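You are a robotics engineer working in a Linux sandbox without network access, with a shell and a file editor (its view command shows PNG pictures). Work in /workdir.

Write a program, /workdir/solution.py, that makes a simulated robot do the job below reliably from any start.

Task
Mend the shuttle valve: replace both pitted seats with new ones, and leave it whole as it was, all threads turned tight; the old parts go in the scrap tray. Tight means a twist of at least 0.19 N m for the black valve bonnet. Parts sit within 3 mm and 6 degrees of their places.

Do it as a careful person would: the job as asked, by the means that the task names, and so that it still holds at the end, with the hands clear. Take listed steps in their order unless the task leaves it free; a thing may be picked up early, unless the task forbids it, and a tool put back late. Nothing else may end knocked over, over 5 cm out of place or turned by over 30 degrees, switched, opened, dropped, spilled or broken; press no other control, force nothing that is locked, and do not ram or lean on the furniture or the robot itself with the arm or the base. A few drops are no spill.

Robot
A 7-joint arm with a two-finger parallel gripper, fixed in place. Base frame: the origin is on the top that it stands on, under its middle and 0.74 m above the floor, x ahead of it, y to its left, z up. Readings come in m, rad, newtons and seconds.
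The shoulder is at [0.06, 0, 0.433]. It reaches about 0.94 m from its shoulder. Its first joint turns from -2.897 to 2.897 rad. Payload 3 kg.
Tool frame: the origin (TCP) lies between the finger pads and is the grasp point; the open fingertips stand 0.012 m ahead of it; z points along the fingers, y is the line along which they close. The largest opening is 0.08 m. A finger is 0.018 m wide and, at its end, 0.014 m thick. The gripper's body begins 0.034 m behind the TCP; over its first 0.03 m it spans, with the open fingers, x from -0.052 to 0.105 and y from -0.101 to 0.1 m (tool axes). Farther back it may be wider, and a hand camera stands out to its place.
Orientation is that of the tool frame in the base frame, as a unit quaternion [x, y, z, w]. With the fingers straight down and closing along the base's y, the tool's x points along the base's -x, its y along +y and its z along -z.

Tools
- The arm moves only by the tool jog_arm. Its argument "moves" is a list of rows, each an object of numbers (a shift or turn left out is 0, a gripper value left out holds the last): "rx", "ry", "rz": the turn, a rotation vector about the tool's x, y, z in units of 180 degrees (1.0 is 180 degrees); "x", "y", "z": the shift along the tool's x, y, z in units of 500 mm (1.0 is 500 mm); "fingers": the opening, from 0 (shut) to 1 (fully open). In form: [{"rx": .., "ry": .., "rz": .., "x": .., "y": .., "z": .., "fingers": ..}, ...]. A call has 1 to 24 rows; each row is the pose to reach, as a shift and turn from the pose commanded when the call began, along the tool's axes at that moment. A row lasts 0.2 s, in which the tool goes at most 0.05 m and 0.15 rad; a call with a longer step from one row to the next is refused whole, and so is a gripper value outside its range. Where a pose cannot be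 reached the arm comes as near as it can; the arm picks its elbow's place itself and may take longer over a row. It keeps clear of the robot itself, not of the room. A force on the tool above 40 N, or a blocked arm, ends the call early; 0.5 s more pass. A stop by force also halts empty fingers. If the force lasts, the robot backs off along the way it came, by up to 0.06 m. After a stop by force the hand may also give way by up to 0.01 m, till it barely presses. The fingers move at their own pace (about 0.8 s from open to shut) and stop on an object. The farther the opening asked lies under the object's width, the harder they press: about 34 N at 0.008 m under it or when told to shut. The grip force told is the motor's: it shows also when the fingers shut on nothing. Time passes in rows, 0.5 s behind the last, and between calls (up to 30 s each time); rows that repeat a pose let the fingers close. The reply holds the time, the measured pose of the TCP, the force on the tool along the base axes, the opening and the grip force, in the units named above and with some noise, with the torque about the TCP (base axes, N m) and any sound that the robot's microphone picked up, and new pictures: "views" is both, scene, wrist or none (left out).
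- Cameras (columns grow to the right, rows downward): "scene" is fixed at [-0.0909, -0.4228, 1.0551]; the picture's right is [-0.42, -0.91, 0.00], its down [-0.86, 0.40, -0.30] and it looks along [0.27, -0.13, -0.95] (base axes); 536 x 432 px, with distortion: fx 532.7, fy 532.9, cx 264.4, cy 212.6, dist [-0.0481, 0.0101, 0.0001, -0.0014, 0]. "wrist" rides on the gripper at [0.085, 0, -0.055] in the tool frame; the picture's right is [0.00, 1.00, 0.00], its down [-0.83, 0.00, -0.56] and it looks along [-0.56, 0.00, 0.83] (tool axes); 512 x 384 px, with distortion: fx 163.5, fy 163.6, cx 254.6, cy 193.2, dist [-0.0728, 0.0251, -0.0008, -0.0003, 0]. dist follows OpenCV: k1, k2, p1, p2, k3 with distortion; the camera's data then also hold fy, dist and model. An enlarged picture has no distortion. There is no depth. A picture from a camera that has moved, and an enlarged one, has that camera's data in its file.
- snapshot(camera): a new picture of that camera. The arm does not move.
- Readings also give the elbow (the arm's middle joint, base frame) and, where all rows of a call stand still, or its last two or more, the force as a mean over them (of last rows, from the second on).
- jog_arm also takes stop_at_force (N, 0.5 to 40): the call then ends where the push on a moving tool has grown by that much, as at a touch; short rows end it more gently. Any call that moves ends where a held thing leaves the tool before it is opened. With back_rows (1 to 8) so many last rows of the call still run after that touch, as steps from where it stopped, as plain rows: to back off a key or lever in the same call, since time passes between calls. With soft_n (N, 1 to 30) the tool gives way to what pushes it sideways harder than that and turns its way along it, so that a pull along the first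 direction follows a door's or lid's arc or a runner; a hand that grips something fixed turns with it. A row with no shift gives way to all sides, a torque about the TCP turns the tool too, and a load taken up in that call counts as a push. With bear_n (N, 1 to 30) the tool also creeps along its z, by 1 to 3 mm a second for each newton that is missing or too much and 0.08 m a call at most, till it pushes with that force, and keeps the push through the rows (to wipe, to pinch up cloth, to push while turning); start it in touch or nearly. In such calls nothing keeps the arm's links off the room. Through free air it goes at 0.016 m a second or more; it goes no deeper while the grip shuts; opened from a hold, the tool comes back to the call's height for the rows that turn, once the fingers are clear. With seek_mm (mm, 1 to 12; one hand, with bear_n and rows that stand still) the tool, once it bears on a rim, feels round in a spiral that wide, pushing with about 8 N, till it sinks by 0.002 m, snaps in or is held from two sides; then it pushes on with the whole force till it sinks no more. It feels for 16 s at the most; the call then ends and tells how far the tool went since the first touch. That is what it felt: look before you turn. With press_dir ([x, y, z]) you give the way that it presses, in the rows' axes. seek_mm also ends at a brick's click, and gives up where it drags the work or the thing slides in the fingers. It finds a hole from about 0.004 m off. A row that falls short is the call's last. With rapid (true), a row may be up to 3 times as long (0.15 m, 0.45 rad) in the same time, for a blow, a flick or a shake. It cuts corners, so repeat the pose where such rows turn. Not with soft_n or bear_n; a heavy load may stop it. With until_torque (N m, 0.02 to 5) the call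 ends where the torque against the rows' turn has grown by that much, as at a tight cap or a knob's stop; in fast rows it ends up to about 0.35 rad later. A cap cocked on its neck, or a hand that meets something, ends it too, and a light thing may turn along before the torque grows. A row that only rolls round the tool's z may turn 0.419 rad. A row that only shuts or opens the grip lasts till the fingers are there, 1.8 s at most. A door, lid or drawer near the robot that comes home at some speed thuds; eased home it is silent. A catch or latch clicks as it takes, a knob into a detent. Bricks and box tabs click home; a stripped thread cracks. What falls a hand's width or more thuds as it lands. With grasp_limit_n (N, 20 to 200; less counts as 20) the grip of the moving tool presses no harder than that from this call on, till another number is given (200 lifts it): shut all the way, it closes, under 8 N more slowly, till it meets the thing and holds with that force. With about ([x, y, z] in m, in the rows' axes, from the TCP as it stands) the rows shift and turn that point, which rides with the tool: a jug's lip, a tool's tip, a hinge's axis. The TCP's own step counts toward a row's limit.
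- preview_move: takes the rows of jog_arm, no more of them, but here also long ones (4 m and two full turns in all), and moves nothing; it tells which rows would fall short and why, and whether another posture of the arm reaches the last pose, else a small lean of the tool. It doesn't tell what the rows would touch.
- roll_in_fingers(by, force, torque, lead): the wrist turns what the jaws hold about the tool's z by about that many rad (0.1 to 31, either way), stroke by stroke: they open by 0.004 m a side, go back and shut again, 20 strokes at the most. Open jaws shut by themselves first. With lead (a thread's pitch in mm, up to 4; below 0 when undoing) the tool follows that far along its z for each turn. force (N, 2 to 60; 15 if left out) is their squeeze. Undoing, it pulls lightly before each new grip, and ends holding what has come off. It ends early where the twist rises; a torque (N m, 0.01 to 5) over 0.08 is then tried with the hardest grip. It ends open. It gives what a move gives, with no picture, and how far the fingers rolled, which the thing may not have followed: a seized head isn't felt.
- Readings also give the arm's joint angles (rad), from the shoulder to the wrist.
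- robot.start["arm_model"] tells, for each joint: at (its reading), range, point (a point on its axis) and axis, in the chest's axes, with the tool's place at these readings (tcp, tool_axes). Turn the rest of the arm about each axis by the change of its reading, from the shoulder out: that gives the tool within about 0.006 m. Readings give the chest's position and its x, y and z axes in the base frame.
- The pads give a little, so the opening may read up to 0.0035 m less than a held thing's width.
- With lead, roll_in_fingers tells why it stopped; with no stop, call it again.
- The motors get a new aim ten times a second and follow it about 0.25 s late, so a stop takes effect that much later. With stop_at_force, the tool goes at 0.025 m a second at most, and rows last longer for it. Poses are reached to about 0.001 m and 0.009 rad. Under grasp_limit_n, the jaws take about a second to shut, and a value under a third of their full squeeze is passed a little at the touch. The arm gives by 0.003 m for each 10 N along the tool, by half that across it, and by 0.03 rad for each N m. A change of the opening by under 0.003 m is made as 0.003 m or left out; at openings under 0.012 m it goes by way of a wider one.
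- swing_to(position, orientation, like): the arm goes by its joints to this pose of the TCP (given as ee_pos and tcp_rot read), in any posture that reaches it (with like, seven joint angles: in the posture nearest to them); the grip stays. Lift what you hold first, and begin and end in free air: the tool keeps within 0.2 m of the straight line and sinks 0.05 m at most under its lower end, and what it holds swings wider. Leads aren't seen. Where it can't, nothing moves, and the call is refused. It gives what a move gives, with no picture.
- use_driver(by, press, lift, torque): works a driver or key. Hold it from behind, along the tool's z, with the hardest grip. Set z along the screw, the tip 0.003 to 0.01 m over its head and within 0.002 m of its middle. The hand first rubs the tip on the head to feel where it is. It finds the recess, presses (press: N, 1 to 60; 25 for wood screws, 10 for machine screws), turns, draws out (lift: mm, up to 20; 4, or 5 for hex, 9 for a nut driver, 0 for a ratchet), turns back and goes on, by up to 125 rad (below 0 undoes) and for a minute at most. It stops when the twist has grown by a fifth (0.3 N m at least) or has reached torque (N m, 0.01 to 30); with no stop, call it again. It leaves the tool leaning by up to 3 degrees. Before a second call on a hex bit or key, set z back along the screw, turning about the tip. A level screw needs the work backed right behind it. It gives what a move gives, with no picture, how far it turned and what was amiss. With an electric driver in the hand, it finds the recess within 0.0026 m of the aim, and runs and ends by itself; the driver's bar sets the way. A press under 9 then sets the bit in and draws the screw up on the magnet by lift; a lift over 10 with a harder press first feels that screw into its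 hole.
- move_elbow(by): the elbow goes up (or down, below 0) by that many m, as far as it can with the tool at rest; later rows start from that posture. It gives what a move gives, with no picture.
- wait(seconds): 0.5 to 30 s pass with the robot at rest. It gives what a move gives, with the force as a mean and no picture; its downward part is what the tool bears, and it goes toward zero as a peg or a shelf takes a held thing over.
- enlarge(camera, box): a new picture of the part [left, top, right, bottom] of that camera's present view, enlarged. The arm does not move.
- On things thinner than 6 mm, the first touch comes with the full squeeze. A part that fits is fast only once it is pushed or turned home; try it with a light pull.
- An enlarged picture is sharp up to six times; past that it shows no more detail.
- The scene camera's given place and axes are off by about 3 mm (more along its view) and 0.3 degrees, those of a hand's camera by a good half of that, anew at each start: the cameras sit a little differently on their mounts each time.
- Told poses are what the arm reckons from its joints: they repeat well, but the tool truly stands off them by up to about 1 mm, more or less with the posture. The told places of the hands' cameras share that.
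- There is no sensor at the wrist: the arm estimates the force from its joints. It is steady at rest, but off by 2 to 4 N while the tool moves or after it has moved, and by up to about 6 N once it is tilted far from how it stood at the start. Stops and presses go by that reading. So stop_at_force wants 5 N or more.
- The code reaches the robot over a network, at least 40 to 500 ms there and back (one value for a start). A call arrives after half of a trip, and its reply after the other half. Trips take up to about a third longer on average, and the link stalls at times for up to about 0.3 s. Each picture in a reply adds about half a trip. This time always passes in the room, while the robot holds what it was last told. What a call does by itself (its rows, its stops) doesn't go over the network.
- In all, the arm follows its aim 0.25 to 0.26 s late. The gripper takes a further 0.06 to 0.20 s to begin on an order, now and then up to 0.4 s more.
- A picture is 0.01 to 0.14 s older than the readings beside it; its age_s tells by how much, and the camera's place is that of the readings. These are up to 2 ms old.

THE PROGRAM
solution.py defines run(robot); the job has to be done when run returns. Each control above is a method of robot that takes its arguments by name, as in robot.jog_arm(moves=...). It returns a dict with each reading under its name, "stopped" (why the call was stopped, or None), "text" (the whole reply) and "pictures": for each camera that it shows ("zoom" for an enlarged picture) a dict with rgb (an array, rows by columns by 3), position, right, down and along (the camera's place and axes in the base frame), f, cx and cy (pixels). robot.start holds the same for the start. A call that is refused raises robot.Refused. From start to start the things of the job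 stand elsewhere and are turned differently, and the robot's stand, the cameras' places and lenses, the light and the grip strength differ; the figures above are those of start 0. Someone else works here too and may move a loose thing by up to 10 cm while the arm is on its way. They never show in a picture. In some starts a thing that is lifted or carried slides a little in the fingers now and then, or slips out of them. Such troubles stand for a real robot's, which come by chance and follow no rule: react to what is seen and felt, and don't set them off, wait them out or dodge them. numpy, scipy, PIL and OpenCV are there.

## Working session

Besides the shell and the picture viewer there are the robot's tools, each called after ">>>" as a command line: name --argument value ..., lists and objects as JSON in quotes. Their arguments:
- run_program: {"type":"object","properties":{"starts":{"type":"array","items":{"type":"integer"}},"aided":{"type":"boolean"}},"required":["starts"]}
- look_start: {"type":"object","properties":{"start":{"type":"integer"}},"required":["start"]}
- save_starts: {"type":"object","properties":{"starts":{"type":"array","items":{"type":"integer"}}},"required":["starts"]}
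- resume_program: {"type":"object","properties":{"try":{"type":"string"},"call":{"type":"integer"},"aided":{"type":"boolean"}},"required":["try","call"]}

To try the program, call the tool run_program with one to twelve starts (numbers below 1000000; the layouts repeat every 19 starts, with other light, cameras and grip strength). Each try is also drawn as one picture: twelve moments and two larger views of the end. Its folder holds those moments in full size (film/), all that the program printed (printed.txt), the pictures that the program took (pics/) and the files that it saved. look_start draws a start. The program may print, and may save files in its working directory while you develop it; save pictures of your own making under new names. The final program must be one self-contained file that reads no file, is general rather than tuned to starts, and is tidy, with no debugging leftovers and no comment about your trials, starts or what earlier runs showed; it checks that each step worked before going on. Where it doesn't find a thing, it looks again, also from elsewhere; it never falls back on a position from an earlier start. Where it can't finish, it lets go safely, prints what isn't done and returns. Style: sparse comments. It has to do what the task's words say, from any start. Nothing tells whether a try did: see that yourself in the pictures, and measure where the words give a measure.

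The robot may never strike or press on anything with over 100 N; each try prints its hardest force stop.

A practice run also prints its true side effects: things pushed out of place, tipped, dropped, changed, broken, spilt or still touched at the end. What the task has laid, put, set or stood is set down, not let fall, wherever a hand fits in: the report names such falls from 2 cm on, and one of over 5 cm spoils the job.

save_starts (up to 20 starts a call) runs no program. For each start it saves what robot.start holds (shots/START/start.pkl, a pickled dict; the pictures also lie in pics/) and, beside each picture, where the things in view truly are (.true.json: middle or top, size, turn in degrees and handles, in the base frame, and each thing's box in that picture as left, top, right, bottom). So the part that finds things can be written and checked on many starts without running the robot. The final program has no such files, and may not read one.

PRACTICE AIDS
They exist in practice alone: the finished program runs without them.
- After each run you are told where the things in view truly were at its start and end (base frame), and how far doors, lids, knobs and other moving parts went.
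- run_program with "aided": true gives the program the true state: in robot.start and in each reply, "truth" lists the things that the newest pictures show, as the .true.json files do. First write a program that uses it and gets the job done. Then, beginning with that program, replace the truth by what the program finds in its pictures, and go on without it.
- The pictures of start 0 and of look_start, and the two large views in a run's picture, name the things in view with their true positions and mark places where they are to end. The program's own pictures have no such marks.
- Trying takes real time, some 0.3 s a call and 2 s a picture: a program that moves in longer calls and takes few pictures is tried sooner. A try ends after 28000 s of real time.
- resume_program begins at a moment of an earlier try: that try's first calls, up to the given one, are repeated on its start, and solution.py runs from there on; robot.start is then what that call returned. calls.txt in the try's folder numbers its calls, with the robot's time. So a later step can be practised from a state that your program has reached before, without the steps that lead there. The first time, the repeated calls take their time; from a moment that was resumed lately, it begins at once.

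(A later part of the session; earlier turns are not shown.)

>>> run_program --starts '[200,201,202,203,204,205,206,207,208,209,210,211]' --aided true

```text
start 200: the program ran to its end; ended at 666 s after 337 calls; force stops 0; side effects: none; picture: runs/033_start200/film.png
truly, at the start (base frame, m): new seat middle [0.269, -0.248, 0.011], turned 151.0 degrees; new seat middle [0.049, -0.535, 0.011], turned -91.0 degrees; black valve bonnet middle [0.145, -0.69, 0.099], turned -90.0 degrees; red bonnet cap middle [0.145, -0.69, 0.139], turned -90.0 degrees; scrap tray top [0.014, -0.369, 0.004], turned -48.0 degrees; shuttle valve leaflet middle [0.518, -0.518, 0.133], turned -106.0 degrees
truly, at the end (base frame, m): black valve bonnet middle [0.145, -0.69, 0.099], turned -110.0 degrees; red bonnet cap middle [0.145, -0.69, 0.139], turned -110.0 degrees; pitted seat middle [0.001, -0.397, 0.015], turned -118.0 degrees; pitted seat middle [0.03, -0.388, 0.015], turned -89.0 degrees; scrap tray top [0.014, -0.369, 0.004], turned -48.0 degrees; scrap tray middle [0.014, -0.369, 0.014], turned -48.0 degrees
The valve is mended.

start 201: the program ran to its end; ended at 669 s after 346 calls; force stops 0; side effects: none; picture: runs/033_start201/film.png
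truly, at the start (base frame, m): new seat middle [0.222, 0.702, 0.011], turned -95.0 degrees; new seat middle [0.252, 0.52, 0.011], turned -175.0 degrees; black valve bonnet middle [0.145, 0.31, 0.099], turned -90.0 degrees; red bonnet cap middle [0.145, 0.31, 0.139], turned -90.0 degrees; scrap tray top [0.014, 0.585, 0.004], turned 177.0 degrees; scrap tray middle [0.014, 0.585, 0.014], turned 177.0 degrees
truly, at the end (base frame, m): black valve bonnet middle [0.145, 0.31, 0.099], turned -50.0 degrees; red bonnet cap middle [0.145, 0.31, 0.139], turned -50.0 degrees; pitted seat middle [0.051, 0.583, 0.015], turned -173.0 degrees; pitted seat middle [-0.009, 0.587, 0.015], turned -104.0 degrees; scrap tray top [0.014, 0.585, 0.004], turned 177.0 degrees; scrap tray middle [0.014, 0.585, 0.014], turned 177.0 degrees; shuttle valve leaflet middle [0.406, 0.563, 0.133], turned -94.0 degrees
The valve is mended.

start 202: the program ran to its end; ended at 612 s after 357 calls; force stops 0; side effects: none; picture: runs/033_start202/film.png
truly, at the start (base frame, m): new seat middle [0.087, -0.573, 0.011], turned 55.0 degrees; new seat middle [0.19, -0.36, 0.011], turned -102.0 degrees; black valve bonnet middle [0.145, -0.69, 0.099], turned -90.0 degrees; red bonnet cap middle [0.145, -0.69, 0.139], turned -90.0 degrees; scrap tray top [0.273, -0.154, 0.004], turned -74.0 degrees; shuttle valve leaflet middle [0.403, -0.585, 0.133], turned -69.0 degrees
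truly, at the end (base frame, m): black valve bonnet middle [0.145, -0.69, 0.099], turned 20.0 degrees; red bonnet cap middle [0.145, -0.69, 0.139], turned 20.0 degrees; pitted seat middle [0.308, -0.171, 0.015], turned -54.0 degrees; pitted seat middle [0.288, -0.2, 0.015], turned -3.0 degrees; scrap tray top [0.273, -0.154, 0.004], turned -74.0 degrees; scrap tray middle [0.273, -0.154, 0.014], turned -74.0 degrees; shuttle valve leaflet middle [0.403, -0.585, 0.133], turned -69.0 degrees
The valve is mended.

start 203: the program ran to its end; ended at 631 s after 350 calls; force stops 0; side effects: none; picture: runs/033_start203/film.png
truly, at the start (base frame, m): new seat middle [0.323, -0.552, 0.011], turned 151.0 degrees; new seat middle [0.323, -0.366, 0.011], turned 147.0 degrees; black valve bonnet middle [0.152, -0.286, 0.099], turned 135.0 degrees; red bonnet cap middle [0.152, -0.286, 0.139], turned 135.0 degrees; scrap tray top [0.4, -0.725, 0.004], turned 159.0 degrees; shuttle valve leaflet middle [0.0, -0.58, 0.133], turned 154.0 degrees
truly, at the end (base frame, m): black valve bonnet middle [0.152, -0.286, 0.099], turned 160.0 degrees; red bonnet cap middle [0.152, -0.286, 0.139], turned 160.0 degrees; pitted seat middle [0.356, -0.707, 0.015], turned 44.0 degrees; pitted seat middle [0.389, -0.69, 0.015], turned 104.0 degrees; scrap tray top [0.4, -0.725, 0.004], turned 159.0 degrees; scrap tray middle [0.4, -0.725, 0.014], turned 159.0 degrees; shuttle valve leaflet middle [0.0, -0.58, 0.133], turned 154.0 degrees
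The valve is mended.

start 204: the program ran to its end; ended at 544 s after 345 calls; force stops 0; side effects: none; picture: runs/033_start204/film.png
truly, at the start (base frame, m): new seat middle [0.184, -0.65, 0.011], turned 109.0 degrees; new seat middle [0.042, -0.531, 0.011], turned -123.0 degrees; black valve bonnet middle [0.308, -0.668, 0.099], turned -45.0 degrees; red bonnet cap middle [0.308, -0.668, 0.139], turned -45.0 degrees; scrap tray top [0.219, -0.418, 0.004], turned 83.0 degrees; scrap tray middle [0.219, -0.418, 0.014], turned 83.0 degrees; shuttle valve leaflet middle [0.497, -0.287, 0.133], turned -52.0 degrees
truly, at the end (base frame, m): black valve bonnet middle [0.308, -0.668, 0.099], turned -60.0 degrees; red bonnet cap middle [0.308, -0.668, 0.139], turned -60.0 degrees; pitted seat middle [0.221, -0.395, 0.015], turned -92.0 degrees; pitted seat middle [0.215, -0.443, 0.015], turned -51.0 degrees; scrap tray top [0.219, -0.418, 0.004], turned 83.0 degrees; scrap tray middle [0.219, -0.418, 0.014], turned 83.0 degrees; shuttle valve leaflet middle [0.497, -0.287, 0.133], turned -52.0 degrees
found new lower seat [96.0, -686.0, 11.0] tilt 0 # 176
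The valve is mended.

start 205: the program ran to its end; ended at 627 s after 360 calls; force stops 0; side effects: none; picture: runs/033_start205/film.png
truly, at the start (base frame, m): new seat middle [0.295, 0.168, 0.011], turned -159.0 degrees; new seat middle [0.273, 0.227, 0.011], turned 29.0 degrees; black valve bonnet middle [0.527, 0.449, 0.099], turned 45.0 degrees; red bonnet cap middle [0.527, 0.449, 0.139], turned 45.0 degrees; scrap tray top [0.501, 0.192, 0.004], turned 111.0 degrees; scrap tray middle [0.501, 0.192, 0.014], turned 111.0 degrees
truly, at the end (base frame, m): black valve bonnet middle [0.527, 0.449, 0.099], turned 150.0 degrees; red bonnet cap middle [0.527, 0.449, 0.139], turned 150.0 degrees; pitted seat middle [0.515, 0.158, 0.015], turned -4.0 degrees; pitted seat middle [0.489, 0.225, 0.015], turned 36.0 degrees; scrap tray top [0.501, 0.192, 0.004], turned 111.0 degrees; scrap tray middle [0.501, 0.192, 0.014], turned 111.0 degrees; shuttle valve leaflet middle [0.204, 0.534, 0.133], turned 53.0 degrees
The valve is mended.

start 206: the program ran to its end; ended at 537 s after 325 calls; force stops 0; side effects: none; picture: runs/033_start206/film.png
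truly, at the start (base frame, m): new seat middle [0.125, 0.788, 0.011], turned -47.0 degrees; new seat middle [0.18, 0.487, 0.011], turned -22.0 degrees; black valve bonnet middle [0.145, 0.36, 0.099], turned -90.0 degrees; red bonnet cap middle [0.145, 0.36, 0.139], turned -90.0 degrees; scrap tray top [0.298, 0.634, 0.004], turned -174.0 degrees
truly, at the end (base frame, m): black valve bonnet middle [0.145, 0.36, 0.099], turned -90.0 degrees; red bonnet cap middle [0.145, 0.36, 0.139], turned -90.0 degrees; pitted seat middle [0.289, 0.604, 0.015], turned 115.0 degrees; pitted seat middle [0.276, 0.633, 0.015], turned -113.0 degrees; scrap tray top [0.298, 0.634, 0.004], turned -174.0 degrees; scrap tray middle [0.298, 0.634, 0.014], turned -174.0 degrees; shuttle valve leaflet middle [0.57, 0.492, 0.133], turned -93.0 degrees
The valve is mended.

start 207: the program ran to its end; ended at 612 s after 337 calls; force stops 0; side effects: none; picture: runs/033_start207/film.png
truly, at the start (base frame, m): new seat middle [0.182, -0.468, 0.011], turned -46.0 degrees; new seat middle [0.109, -0.263, 0.011], turned -24.0 degrees; black valve bonnet middle [0.145, -0.69, 0.099], turned -90.0 degrees; red bonnet cap middle [0.145, -0.69, 0.139], turned -90.0 degrees; scrap tray top [0.21, -0.304, 0.004], turned -89.0 degrees; scrap tray middle [0.21, -0.304, 0.014], turned -89.0 degrees
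truly, at the end (base frame, m): black valve bonnet middle [0.145, -0.69, 0.099], turned 20.0 degrees; red bonnet cap middle [0.145, -0.69, 0.139], turned 20.0 degrees; pitted seat middle [0.238, -0.329, 0.015], turned -69.0 degrees; pitted seat middle [0.21, -0.33, 0.015], turned -78.0 degrees; scrap tray top [0.21, -0.304, 0.004], turned -89.0 degrees; scrap tray middle [0.21, -0.304, 0.014], turned -89.0 degrees; shuttle valve leaflet middle [0.462, -0.601, 0.133], turned -87.0 degrees
The valve is mended.

start 208: the program ran to its end; ended at 494 s after 283 calls; force stops 0; side effects: none; picture: runs/033_start208/film.png
truly, at the start (base frame, m): new seat middle [0.4, 0.52, 0.011], turned 31.0 degrees; new seat middle [0.197, 0.761, 0.011], turned 106.0 degrees; black valve bonnet middle [0.195, 0.36, 0.099], turned -90.0 degrees; red bonnet cap middle [0.195, 0.36, 0.139], turned -90.0 degrees; scrap tray top [0.058, 0.604, 0.004], turned 139.0 degrees; scrap tray middle [0.058, 0.604, 0.014], turned 139.0 degrees
truly, at the end (base frame, m): new seat middle [0.4, 0.52, 0.011], turned 31.0 degrees; brass shuttle middle [0.185, 0.54, 0.025], turned -120.0 degrees; new seat middle [0.197, 0.761, 0.011], turned 106.0 degrees; black valve bonnet middle [0.04, 0.401, 0.044], turned -50.0 degrees; red bonnet cap middle [0.04, 0.401, 0.085], turned -50.0 degrees; pitted seat middle [0.195, 0.362, 0.073], turned -86.0 degrees; pitted seat middle [0.041, 0.62, 0.015], turned -60.0 degrees; scrap tray top [0.058, 0.604, 0.004], turned 139.0 degrees; scrap tray middle [0.058, 0.604, 0.014], turned 139.0 degrees
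!! pick old lower seat a part slipped out of the fingers # 150
found old lower seat [195.0, 362.0, 72.0] tilt 31 # 161
!! pick old lower seat the old lower seat is stuck # 175
found old lower seat [195.0, 362.0, 72.0] tilt 31 # 194
!! pick old lower seat the old lower seat is stuck # 208
found old lower seat [195.0, 362.0, 73.0] tilt 31 # 227
!! pick old lower seat the old lower seat is stuck # 241
found old lower seat [195.0, 362.0, 73.0] tilt 31 # 260
!! pick old lower seat the old lower seat is stuck # 274
Not done, from putting the old lower seat in the tray on: the old lower seat is stuck.

start 209: the program ran to its end; ended at 1473 s after 767 calls; force stops 0; side effects: none; picture: runs/033_start209/film.png
truly, at the start (base frame, m): new seat middle [0.02, -0.413, 0.011], turned -48.0 degrees; new seat middle [0.147, -0.275, 0.011], turned 82.0 degrees; black valve bonnet middle [0.145, -0.69, 0.099], turned -90.0 degrees; red bonnet cap middle [0.145, -0.69, 0.139], turned -90.0 degrees; scrap tray top [0.287, -0.236, 0.004], turned -125.0 degrees; shuttle valve leaflet middle [0.489, -0.419, 0.133], turned -90.0 degrees; scrap tray middle [0.287, -0.236, 0.014], turned -125.0 degrees
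truly, at the end (base frame, m): new seat middle [0.02, -0.413, 0.011], turned -48.0 degrees; brass shuttle middle [0.023, -0.773, 0.01], turned 60.0 degrees; new seat middle [0.147, -0.275, 0.011], turned 82.0 degrees; black valve bonnet middle [0.059, -0.588, 0.019], turned 102.0 degrees; red bonnet cap middle [0.099, -0.582, 0.018], turned 102.0 degrees; pitted seat middle [0.145, -0.69, 0.069], turned -62.0 degrees; scrap tray top [0.287, -0.236, 0.004], turned -125.0 degrees; shuttle valve leaflet middle [0.489, -0.419, 0.133], turned -90.0 degrees
found bonnet [61.0, -588.0, 19.0] tilt 92 # 80
found old upper seat [154.0, -674.0, 103.0] tilt 25 # 140
found shuttle [23.0, -773.0, 10.0] tilt 90 # 150
found old upper seat [142.0, -667.0, 109.0] tilt 47 # 228
found old upper seat [154.0, -674.0, 103.0] tilt 24 # 302
found old upper seat [156.0, -673.0, 107.0] tilt 28 # 379
found old upper seat [155.0, -674.0, 103.0] tilt 24 # 453
found old upper seat [142.0, -668.0, 108.0] tilt 28 # 527
found old upper seat [155.0, -675.0, 102.0] tilt 25 # 601
found old upper seat [157.0, -671.0, 109.0] tilt 46 # 678
!! pick old upper seat the hand cannot get at the old upper seat # 678
!! pick old upper seat the hand cannot get at the old upper seat # 684
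!! pick old upper seat the hand cannot get at the old upper seat # 690
found old upper seat [154.0, -675.0, 103.0] tilt 24 # 766
!! pick old upper seat the hand cannot get at the old upper seat # 766
Not done, from putting the old upper seat in the tray on: the hand cannot get at the old upper seat.

start 210: the program ran to its end; ended at 672 s after 406 calls; force stops 0; side effects: none; picture: runs/033_start210/film.png
truly, at the start (base frame, m): new seat middle [0.326, 0.539, 0.011], turned -98.0 degrees; new seat middle [0.287, 0.302, 0.011], turned 118.0 degrees; black valve bonnet middle [0.255, 0.69, 0.099], turned 90.0 degrees; red bonnet cap middle [0.255, 0.69, 0.139], turned 90.0 degrees; scrap tray top [0.272, 0.19, 0.004], turned 22.0 degrees; scrap tray middle [0.272, 0.19, 0.014], turned 22.0 degrees
truly, at the end (base frame, m): black valve bonnet middle [0.255, 0.69, 0.099], turned -170.0 degrees; red bonnet cap middle [0.255, 0.69, 0.139], turned -170.0 degrees; pitted seat middle [0.306, 0.172, 0.015], turned 131.0 degrees; pitted seat middle [0.315, 0.207, 0.015], turned -19.0 degrees; scrap tray top [0.272, 0.19, 0.004], turned 22.0 degrees; scrap tray middle [0.272, 0.19, 0.014], turned 22.0 degrees
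!! insert new upper seat a part slipped out of the fingers # 217
found new upper seat [315.0, 597.0, 12.0] tilt 90 # 226
The valve is mended.

start 211: the program ran to its end; ended at 586 s after 338 calls; force stops 0; side effects: none; picture: runs/033_start211/film.png
truly, at the start (base frame, m): new seat middle [0.631, 0.073, 0.011], turned 37.0 degrees; new seat middle [0.427, 0.103, 0.011], turned 108.0 degrees; black valve bonnet middle [0.64, 0.195, 0.099], turned 0.0 degrees; red bonnet cap middle [0.64, 0.195, 0.139], turned 0.0 degrees; scrap tray top [0.156, 0.278, 0.004], turned -118.0 degrees
truly, at the end (base frame, m): black valve bonnet middle [0.64, 0.195, 0.099], turned -20.0 degrees; red bonnet cap middle [0.64, 0.195, 0.139], turned -20.0 degrees; pitted seat middle [0.155, 0.275, 0.015], turned 174.0 degrees; pitted seat middle [0.174, 0.309, 0.015], turned 111.0 degrees; scrap tray top [0.156, 0.278, 0.004], turned -118.0 degrees; scrap tray middle [0.156, 0.278, 0.014], turned -118.0 degrees
The valve is mended.
```

```bash
cd /workdir && ls && wc -l src/* && cat build.sh
```

```text
build.sh
cal.pkl
col.pkl
dev.py
ed.py
f2.py
fits.py
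ins.py
layouts.pkl
layouts.py
mont.py
moves.py
pics
runs
shots
solution.py
src
src_021
src_025
src_033
src_ctx2
st.py
start0
survey.pkl
t1.py
t_cal.py
t_cal2.py
t_col.py
t_col2.py
t_glob.py
t_id.py
t_leaf.py
t_neg.py
t_one.py
t_pad.py
t_plan.py
t_prof.py
t_prof2.py
t_reg.py
t_tray.py
t_vis.py
t_why.py
tools.py
tr.sh
trace.txt
v
x1.py
xlib.py
   80 src/a_head.py
  104 src/b_kin.py
  262 src/c_arm.py
  267 src/d_pic.py
   31 src/e_parts.py
   99 src/f_cue.py
   77 src/f_eye.py
  322 src/g_bench.py
  500 src/h_job.py
   58 src/x_aided.py
   66 src/x_collect.py
   24 src/x_dbg.py
   31 src/x_inject.py
   17 src/x_probe.py
   33 src/x_run.py
 1971 total
#!/bin/bash
# build.sh aided | debug | final
cd /workdir
case $1 in
 inject) L="src/[a-w]_*.py src/x_dbg.py src/x_run.py src/x_inject.py";;
 debug) L="src/[a-w]_*.py src/x_dbg.py src/x_run.py";;
 final) L="src/[a-w]_*.py";;
esac
python - $L <<'P'
import sys
open('solution.py','w').write('\n\n\n'.join(open(f).read().strip('\n') for f in sys.argv[1:])+'\n')
P
python -c "import solution"
```

```bash
cd /workdir && cat src/h_job.py
```

```text
# Where a part goes: the place of its foot, the height of the rim that it passes, the poses that show the line
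# to it, and how far it settles by its own weight.
Socket = collections.namedtuple("Socket", "foot rim guides drop", defaults=[0.0])


# A planned grasp: the part's pose and the grip on it, the stance, the fingertips' lowest height and their opening.
Grasp = collections.namedtuple("Grasp", "pose grip stance floor opening")


def grip_point(pose, grip, axes, floor):
    """Where the TCP goes for that grip, the fingertips clear of the floor and the palm clear of the part."""
    reach = TIP * abs(axes[2, 2]) + 0.009 * abs(axes[2, 0])
    point = pose.at(grip.height if pose.askew else grip.height + reach - TIP)
    point = flat(point, max(point[2], floor + reach + 0.0015))
    return point + axes[:, 2] * min(((pose.outline() - point) @ axes[:, 2]).min() + 0.03, 0)


def above(point, floor):
    """The point, raised till what rests on that floor hangs clear of the things about."""
    return point + max(CARRY_HEIGHT - floor, 0.09) * UP


class Hand:
    """Picks, carries and sets down."""

    def __init__(self, arm, bench):
        self.arm, self.bench, self.holding = arm, bench, None

    def best_grasp(self, thing, options, lifts=(0.0,)):
        """The best grasp among the options (pose, grip, yaw, leans), as low and as wide open as there is room for."""
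        for lift, play in [(lifts[0], 0.02)] + [(lift, 0.008) for lift in lifts]:
            found = []
            for pose, grip, yaw, leans in options:
                across, floor = rot_z(yaw)[:, 1], max(pose.base[2], 0) + lift
                width = np.ptp(pose.outline() @ across) if pose.askew else grip.width
                opening = min(width + play, FULL_OPEN)

                def points(axes):
                    point = grip_point(pose, grip, axes, floor)
                    return [point, above(point, floor)]

                for cost, stance in self.arm.stances(points, hand_shape(opening), [yaw], leans, [thing.name])[:1]:
                    cost += 100 * abs(grip.height - options[0][1].height) + 20 * abs(leans[0]) * (not pose.askew)
                    cost += 5 * (not self.bench.shows(pose, flat(pose.middle, pose.peak + 0.03), stance.axes))
                    found.append((cost, Grasp(pose, grip, stance, floor, opening)))
            if found:
                return sorted(found, key=lambda item: item[0])[thing.misses % len(found)][1]
        return None

    def upright_grasp(self, thing, grip):
        yaws = thing.pose.yaw + YAWS[::6] if thing.part is BONNET else YAWS
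        for leans in ((0,), (-0.15, 0.15, 0.3), (0.45, -0.3, 0.6)):
            grasp = self.best_grasp(thing, [(thing.pose, grip, yaw, leans) for yaw in yaws], (0.0, 0.008))
            if grasp:
                return grasp
        return None

    def raising_grasp(self, thing, pose):
        """A grasp with the hand leaning along a fallen part, so that it can turn the part upright."""
        ends = (pose, pose.flipped()) if pose.tilt > 1.3 and pose.part is not BONNET else (pose,)
        options = [(end, RAISING_GRIPS[pose.part], end.yaw + math.pi, min(end.tilt, 0.74) - np.array([0, 0.06, 0.12]))
                   for end in ends]
        return self.best_grasp(thing, options)

    def clearing_grasp(self, thing):
        """Any grasp of a fallen part: by its flanks or its ends, and askew if need be, as the jaws square it up."""
        pose, part = thing.pose, thing.part
        grips = list(itertools.product(FLANK_GRIPS[part], (0, math.pi)))
        if pose.tilt > 1.3 and part is not BONNET:
            grips += [(Grip(part.height, part.height / 2), side) for side in (-math.pi / 2, math.pi / 2)]
        for lifts, skews, leans in itertools.product(((0, 0.35), (0.65, 0.95)), ((0,), (-0.25, 0.25), (-0.5, 0.5)),
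                                                     ((0, 0.2, -0.2), (0.4, -0.36, 0.6, 0.75))):
            options = [(pose, grip, pose.yaw + side + skew, leans) for grip, side in grips for skew in skews]
            grasp = self.best_grasp(thing, options, np.array(lifts) * min(part.radius, 0.012))
            if grasp:
                return grasp
        return None

    def any_grasp(self, thing, for_neck=False):
        if thing.pose.askew:
            return self.clearing_grasp(thing)
        pose, neck = thing.pose, self.bench.neck
        in_neck = apart(pose.middle, neck.foot) < 0.006 and pose.foot[2] < neck.peak
        by_top = thing.part is SEAT and (in_neck or for_neck)
        return self.upright_grasp(thing, SEAT_TOP if by_top else GRIPS[thing.part])

    def pick(self, thing, grasp):
        """Grip the thing and lift it; tells whether it was there to be gripped."""
        arm, bench = self.arm, self.bench
        if not grasp or thing.misses > 6:
            raise Trouble(f"the hand cannot get at the {thing.name}")
        pose, grip, stance, floor, opening = grasp
        thing.misses += 1
        hover, top = above(grip_point(pose, grip, stance.axes, floor), floor), pose.peak
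        arm.fingers(max(opening, grip.width + 0.02))
        arm.travel(hover, stance)
        for reach, height in ((0.015, hover[2]), (0.004, top + 0.03)):
            if pose:
                arm.glide(flat(grip_point(pose, grip, stance.axes, floor), height))
                pose = bench.sight(pose, reach) if bench.shows(pose, arm.position, arm.axes) else pose
        if pose:
            axes = stance.turned(wrap(pose.yaw - grasp.pose.yaw) * (pose.askew or thing.part is BONNET)).axes
            point = grip_point(pose, grip, axes, floor)
            arm.opening = opening
            arm.glide(flat(point, top + 0.02), axes)
            goal = arm.aim + flat(point - arm.position, point[2] - arm.aim[2])
            if arm.feel(goal, step=0.003) or arm.position[2] < goal[2] + 0.002:
                arm.fingers(0.0)
                if arm.grips(grip.width):
                    self.lift(thing, pose.turned(math.remainder(arm.yaw - pose.yaw, math.pi / 2) * pose.askew))
                    return True
                arm.fingers(opening)
        arm.glide(flat(arm.aim, hover[2]))
        bench.note(thing, None)
        return False

    def lift(self, thing, pose):
        arm = self.arm
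        across = arm.axes[:, 1]
        pose = pose.flipped() if pose.axis @ arm.axes[:, 2] > 0 and pose.part is not BONNET else pose
        arm.hold(pose.moved(across * (across @ (arm.position - pose.middle))))
        self.holding, thing.misses = thing, 0
        self.bench.note(thing, None)
        clear = above(arm.aim, pose.base[2])
        if not arm.feel(arm.aim + 0.015 * UP, force=12):
            raise Trouble(f"the {thing.name} is stuck")
        arm.glide(clear, step=0.012)

    def hand_place(self, point, axes):
        """Where the TCP is when the load, held with these axes, rests on that point."""
        return point - self.arm.load.moved(0.0, axes).base

    def ways_to_put(self, point, leans, **options):
        def points(axes):
            place = self.hand_place(point, axes)
            return [place, above(place, point[2])]

        return self.arm.stances(points, hand_shape(self.arm.width + 0.014), leans=leans, **options)

    def upright_lean(self):
        x, _, z = self.arm.load.axis
        lean = math.atan2(x, -z)
        return lean if abs(lean) > 0.015 else 0.0

    def carry(self, point, stance):
        self.arm.travel(above(self.hand_place(point, stance.axes), point[2]), stance)

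    def bottom(self):
        held = self.arm.held
        return held.foot if held.tilt < 0.06 else held.base

    def lower(self, point, rim, slack=0.0025, seek=False):
        """Bring the load down past the rim's height onto that point; tells whether it got there."""
        arm = self.arm
        arm.glide(arm.aim + flat(point, rim + 0.008) - self.bottom(), step=0.012)
        goal = arm.aim + point - self.bottom()
        if arm.feel(goal + 0.0025 * UP, step=0.002):
            arm.move(goal - 0.0003 * UP, step=0.0007, stop_at_force=6)
        if seek and point[2] + slack < self.bottom()[2] < rim + 0.002:
            arm.seek()
        return self.bottom()[2] < point[2] + slack

    def let_go(self, thing, point):
        """Open, rise, and look whether the thing rests on that point."""
        arm, held = self.arm, self.arm.held
        pose = resting(thing.part, point, held.yaw, math.pi / 2 if held.lying else 0.0)
        arm.load, thing.last = None, point
        arm.fingers(arm.width + 0.014)
        arm.glide(flat(arm.aim, max(pose.peak + 0.035, arm.aim[2] + 0.02)), step=0.012)
        self.bench.note(thing, self.bench.sight(pose, 0.012 if held.askew else 0.008))
        arm.glide(above(flat(arm.aim, pose.peak), point[2]))

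    def ways_aside(self, thing, point):
        """Stances that stand the load on that point or, failing that, lay it there ready for raising."""
        upright = math.pi / 2 if abs(self.arm.load.axis[1]) > 0.7 else self.upright_lean()
        if abs(upright) < 0.39:
            return self.ways_to_put(point, [upright])
        if thing.part is SEAT and abs(upright) < 0.98:
            leans = [math.copysign(lean, upright) for lean in (0.39, 0.33, 0.27) if abs(upright) - lean < 0.62]
            return self.ways_to_put(point, leans)
        level = np.clip(upright - math.copysign(math.pi / 2, upright), -0.36, 0.7)

        def handy(stance):
            lying = resting(thing.part, point, self.arm.load.moved(0.0, stance.axes).yaw, math.pi / 2)
            return self.raising_grasp(thing, lying)

        return itertools.islice((way for way in self.ways_to_put(point, [level]) if handy(way[1])), 1)

    def set_aside(self, thing):
        """Put the held thing on a free spot of the bench."""
        for point in self.bench.free_spots(thing.last):
            for _, stance in itertools.islice(self.ways_aside(thing, point), 1):
                self.carry(point, stance)
                self.bench.look_at_load()
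                if self.bench.is_bare(point):
                    if self.lower(point, 0.012):
                        return self.let_go(thing, point)
                    self.arm.glide(above(self.arm.aim, self.bottom()[2]))
        raise Trouble(f"there is no free place for the {thing.name}")

    def insert(self, thing, socket):
        """Put the held thing upright into or onto its socket."""
        arm, bench = self.arm, self.bench
        foot, misses = socket.foot, 0
        for _ in range(6):
            ways = self.ways_to_put(foot, [self.upright_lean()], ignore=bench.stacked(foot))
            if not ways:
                raise Trouble(f"the {thing.name} cannot be brought to its place")
            self.carry(foot, ways[4 * misses % len(ways)][1])
            arm.glide(arm.aim + flat(foot, socket.rim + 0.03) - arm.held.foot)
            bench.look_at_load()
            if arm.held.tilt < 0.035:
                seen = next(filter(None, (bench.sight(guide, 0.006) for guide in socket.guides)), None)
                if seen and self.lower(flat(seen.foot, foot[2] + socket.drop), socket.rim, seek=True):
                    return self.let_go(thing, flat(seen.foot, foot[2]))
                misses += 1
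            arm.glide(above(arm.aim, self.bottom()[2]), step=0.012)
        raise Trouble(f"the {thing.name} would not go into its place")

    def tray_spot(self):
        """The handiest free point of the tray's floor, in the tray's frame, and the stance for it."""
        tray, options = self.bench.tray, []
        taken = [thing.pose.middle for thing in self.bench.things if thing.pose]
        spots = [p for p in grid(span(0.048, 0.012), span(0.028, 0.014), [TRAY_FLOOR, TRAY_FLOOR + 0.012])
                 if apart(taken, tray.world(p)).min() > 0.028]

        def awkwardness(spot):
            x, y, z = np.abs(spot)
            return self.arm.kin.stretch(tray.world(spot)) + abs(x - 0.03) / 4 + y / 2 + 50 * z

        for spot in sorted(spots, key=awkwardness):
            leans = (0, 0.15, -0.15, 0.3, 0.45, 0.6, 0.75)
            found = self.ways_to_put(tray.world(spot), leans, yaws=tray.yaw + YAWS[::3])
            if options and spot[2] > options[0][1][2]:
                break
            options += [(cost, spot, stance) for cost, stance in found[:1]]
            if len(options) > 5 or (options and options[-1][0] < 2):
                break
        if not options:
            raise Trouble("there is no room in the tray")
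        return min(options, key=lambda option: option[0])[1:]

    def discard(self, thing):
        """Set the held thing down in the tray."""
        bench = self.bench
        for _ in range(5):
            (spot, stance), planned = self.tray_spot(), bench.tray
            self.carry(planned.world(spot), stance)
            here = self.arm.aim
            bench.look_at_load()
            bench.find_tray()
            if apart(bench.tray.outline(), planned.outline()).max() < 0.006 and np.allclose(here, self.arm.aim):
                point = bench.tray.world(spot)
                if self.lower(point, bench.tray.peak, 0.004):
                    return self.let_go(thing, flat(point, TRAY_FLOOR))
                self.arm.glide(above(self.arm.aim, self.bottom()[2]))
        raise Trouble(f"the {thing.name} cannot be put in the tray")

    def withdraw(self):
        """Put down what is held, open the fingers and lift the hand clear."""
        arm = self.arm
        with contextlib.suppress(Trouble):
            if arm.load and arm.feel(above(arm.aim, self.bottom()[2]), force=12):
                self.set_aside(self.holding)
        with contextlib.suppress(Trouble):
            if arm.load:
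                arm.move(arm.aim - self.bottom()[2] * UP, step=0.002, stop_at_force=6)
        arm.load = None
        with contextlib.suppress(Trouble):
            if arm.opening < arm.gap - 0.002:
                arm.fingers(min(arm.gap + 0.014, FULL_OPEN), grasp_limit_n=200)
            arm.feel(flat(arm.aim, max(arm.aim[2], 0.2)), force=12)


class Spanner:
    """Turns the bonnet by its flats, stroke by stroke."""

    def __init__(self, arm, bench):
        self.arm, self.bench = arm, bench

    def reach(self, side):
        """Lower the open fingers round the flats, at that end of a stroke; tells whether the bonnet was there."""
        arm, bench = self.arm, self.bench
        pose = bench.bonnet.pose
        point = pose.at(BONNET_HEX.height)
        middle = arm.stance(lambda axes: [point, point + 0.08 * UP], hand_shape(0.056), yaws=pose.yaw + YAWS[::6],
                            turns=(0, -1.3, 1.3), ignore=bench.stacked(point))
        stance = middle.turned(side * STROKE / 2)
        arm.fingers(0.056)
        arm.travel(pose.top + 0.06 * UP, stance)
        for reach in (0.012, 0.004):
            pose = bench.sight(pose, reach)
            bench.note(bench.bonnet, pose)
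            if not pose:
                return False
            arm.glide(pose.top + 0.025 * UP, stance.turned(math.remainder(pose.yaw - stance.yaw, math.pi / 3)).axes)
        if not arm.feel(pose.at(BONNET_HEX.height), step=0.003):
            raise Trouble("the fingers do not pass the bonnet")
        return True

    def turn(self, angle):
        """Turn the bonnet, and follow its thread as far as that goes."""
        arm, bonnet = self.arm, self.bench.bonnet
        height = bonnet.pose.foot[2]
        rise = (np.clip(height + angle / math.tau * PITCH, BODY_TOP, LOOSE_BONNET_FOOT) - height) * UP
        self.bench.note(bonnet, bonnet.pose.moved(rise).turned(angle))
        arm.glide(arm.aim + rise, rot_z(angle) @ arm.aim_axes)

    def grip(self, after_turning=0.0, **options):
        arm = self.arm
        turns = np.linspace(0, after_turning, 7) if after_turning else []
        path = [(arm.aim, rot_z(turn) @ arm.aim_axes, 0.054) for turn in (*turns, after_turning)]
        if not arm.play(path + [(*path[-1][:2], 0.0)], **options) or not arm.grips(BONNET_HEX.width):
            raise Trouble("the fingers do not hold the bonnet")

    def comes_off(self):
        """Try the bonnet with a light pull."""
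        arm = self.arm
        rest, height = arm.aim, arm.position[2]
        if arm.move(rest + 0.005 * UP, step=0.001) and arm.position[2] > height + 0.002:
            return True
        arm.glide(rest)
        return False

    def unscrew(self):
        """Turn the bonnet till it comes away; gives its pose in the fingers."""
        arm, bonnet = self.arm, self.bench.bonnet
        self.grip()
        free = bonnet.pose.foot[2] > LOOSE_BONNET_FOOT - 0.003 and self.comes_off()
        for stroke in range(MOST_STROKES):
            if free:
                return Pose(BONNET, arm.position - BONNET_HEX.height * UP, rot_z(arm.yaw))
            if stroke:
                self.grip(-STROKE)
            loose = bonnet.pose.foot[2] > LOOSE_BONNET_FOOT - 0.0008
            self.turn(STROKE)
            free = loose and self.comes_off()
        raise Trouble("the bonnet does not come off")

    def screw_down(self):
        """Turn till the flats wedge the jaws apart, which takes well over the twist asked."""
        arm = self.arm
        self.grip(grasp_limit_n=20)
        flats = arm.gap
        for _ in range(MOST_STROKES):
            pieces = 1 if self.bench.bonnet.pose.foot[2] > BODY_TOP + 0.0012 else 14
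            for _ in range(pieces):
                self.turn(-STROKE / pieces)
                if arm.gap > flats + 0.0012:
                    return
            self.grip(STROKE)
        raise Trouble("the bonnet does not get tight")


# A goal: what it is, a test whether it is met, and a step towards it.
Goal = collections.namedtuple("Goal", "words met step")


class Job:
    def __init__(self, robot):
        self.arm = Arm(robot)
        self.bench = Bench(self.arm, Eyes(robot, self.arm))
        self.hand, self.spanner = Hand(self.arm, self.bench), Spanner(self.arm, self.bench)
        self.task, self.tight = "finding the things", False

    def achieve(self, goals):
        """Work at the first goal that is not met, finding lost things again, till all are met."""
        bench, troubles = self.bench, collections.Counter()
        for _ in range(12 * len(goals)):
            try:
                bench.review()
                goal = next((goal for goal in goals if not goal.met()), None)
                if not goal:
                    return
                self.task = goal.words
                goal.step()
            except Lost as lost:
                self.hand.holding.last = flat(lost.where)
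                self.hand.withdraw()
                bench.doubt(lost.where)
            except (Trouble, self.arm.robot.Refused):
                troubles[self.task] += 1
                if troubles[self.task] > 3:
                    raise
                self.hand.withdraw()
                bench.doubt(bench.neck.foot)
        raise Trouble("the parts do not stay in their places")

    def off_valve(self, thing):
        return apart(thing.pose.middle, self.bench.neck.foot) > 0.09

    def on_valve(self, thing, z):
        return not thing.pose.askew and np.linalg.norm(thing.pose.foot - flat(self.bench.neck.foot, z)) < 0.004

    def take(self, thing, grasp):
        """Pick the thing up, or first move what is in the way; tells whether the thing is held."""
        bench = self.bench
        others = bench.lids(thing)
        if not grasp and not others:
            others = [other for other in bench.things if other is not thing and bench.on_bench(other.pose)
                      and apart(other.pose.middle, thing.pose.middle) < 0.05 + other.pose.peak]
        if not others:
            return self.hand.pick(thing, grasp)
        other = max(others, key=lambda other: other.pose.peak)
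        if self.hand.pick(other, self.hand.any_grasp(other)):
            self.hand.set_aside(other)
        return False

    def bonnet_off(self):
        bench, hand, bonnet = self.bench, self.hand, self.bench.bonnet

        def step():
            if apart(bonnet.pose.middle, bench.neck.foot) > 0.015 or bonnet.pose.askew:
                if self.take(bonnet, hand.any_grasp(bonnet)):
                    hand.set_aside(bonnet)
            elif self.spanner.reach(-1):
                bench.note_valve(bench.body.moved(flat(bonnet.pose.foot - bench.body.foot)))
                hand.lift(bonnet, self.spanner.unscrew())
                hand.set_aside(bonnet)

        return Goal("taking the bonnet off", lambda: self.off_valve(bonnet), step)

    def shuttle_out(self):
        hand, shuttle, holder = self.hand, self.bench.shuttle, self.bench.holder

        def step():
            askew = shuttle.pose.askew
            if not self.take(shuttle, hand.any_grasp(shuttle)):
                return
            if askew:
                hand.set_aside(shuttle)
            else:
                hand.insert(shuttle, Socket(holder.at(HOLDER_FLOOR), holder.peak, [holder]))

        return Goal("taking the shuttle out", lambda: self.off_valve(shuttle), step)

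    def scrapped(self, seat):
        def step():
            if self.take(seat, self.hand.any_grasp(seat)):
                self.hand.discard(seat)

        return Goal(f"putting the {seat.name} in the tray", lambda: self.bench.in_tray(seat.pose), step)

    def fitted(self, thing, z, under=None):
        hand, neck = self.hand, self.bench.neck

        def step():
            raising = thing.pose.askew and thing.misses < 2 and hand.raising_grasp(thing, thing.pose)
            direct = not thing.pose.askew or (raising and thing.part is not SEAT and thing.pose.base[2] < BODY_TOP)
            if not self.take(thing, raising or hand.any_grasp(thing, for_neck=not under)):
                return
            base = under.pose if under else neck
            if not direct:
                hand.set_aside(thing)
            elif thing.part is BONNET:
                hand.insert(thing, Socket(flat(neck.foot, z), base.peak, [neck, base], drop=0.002))
            else:
                hand.insert(thing, Socket(flat(neck.foot, z), base.peak, [base]))

        return Goal(f"fitting the {thing.name}", lambda: self.on_valve(thing, z), step)

    def tightened(self):
        arm, bench = self.arm, self.bench

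        def step():
            if not self.spanner.reach(1):
                return
            loose = bench.bonnet.pose
            self.spanner.screw_down()
            shut = Pose(BONNET, flat(loose.foot, BODY_TOP), rot_z(arm.yaw))
            arm.fingers(0.056, grasp_limit_n=200)
            arm.glide(arm.aim + 0.055 * UP)
            bench.note(bench.bonnet, bench.sight(shut))
            self.tight = bench.bonnet.pose is not None and bench.bonnet.pose.foot[2] < BODY_TOP + 0.002
            arm.glide(arm.aim + 0.05 * UP)

        return Goal("turning the bonnet tight", lambda: self.tight, step)

    def mend(self):
        bench = self.bench
        bench.survey()
        (old_lower, old_upper), (lower, upper) = bench.old, bench.new
        self.achieve([self.bonnet_off(), self.scrapped(old_upper), self.shuttle_out(), self.scrapped(old_lower)])
        self.achieve([self.fitted(lower, LOWER_SEAT_FOOT), self.fitted(bench.shuttle, SHUTTLE_FOOT, lower),
                      self.fitted(upper, UPPER_SEAT_FOOT, bench.shuttle),
                      self.fitted(bench.bonnet, LOOSE_BONNET_FOOT, upper)])
        self.achieve([self.tightened()])
        bench.doubt(bench.tray.foot)
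        self.achieve([self.scrapped(old_upper), self.scrapped(old_lower)])


def run(robot):
    job = Job(robot)
    try:
        job.mend()
        print("The valve is mended.")
    except (Trouble, robot.Refused) as trouble:
        print(f"Not done, from {job.task} on: {trouble}.")
        with contextlib.suppress(robot.Refused):
            job.hand.withdraw()
```

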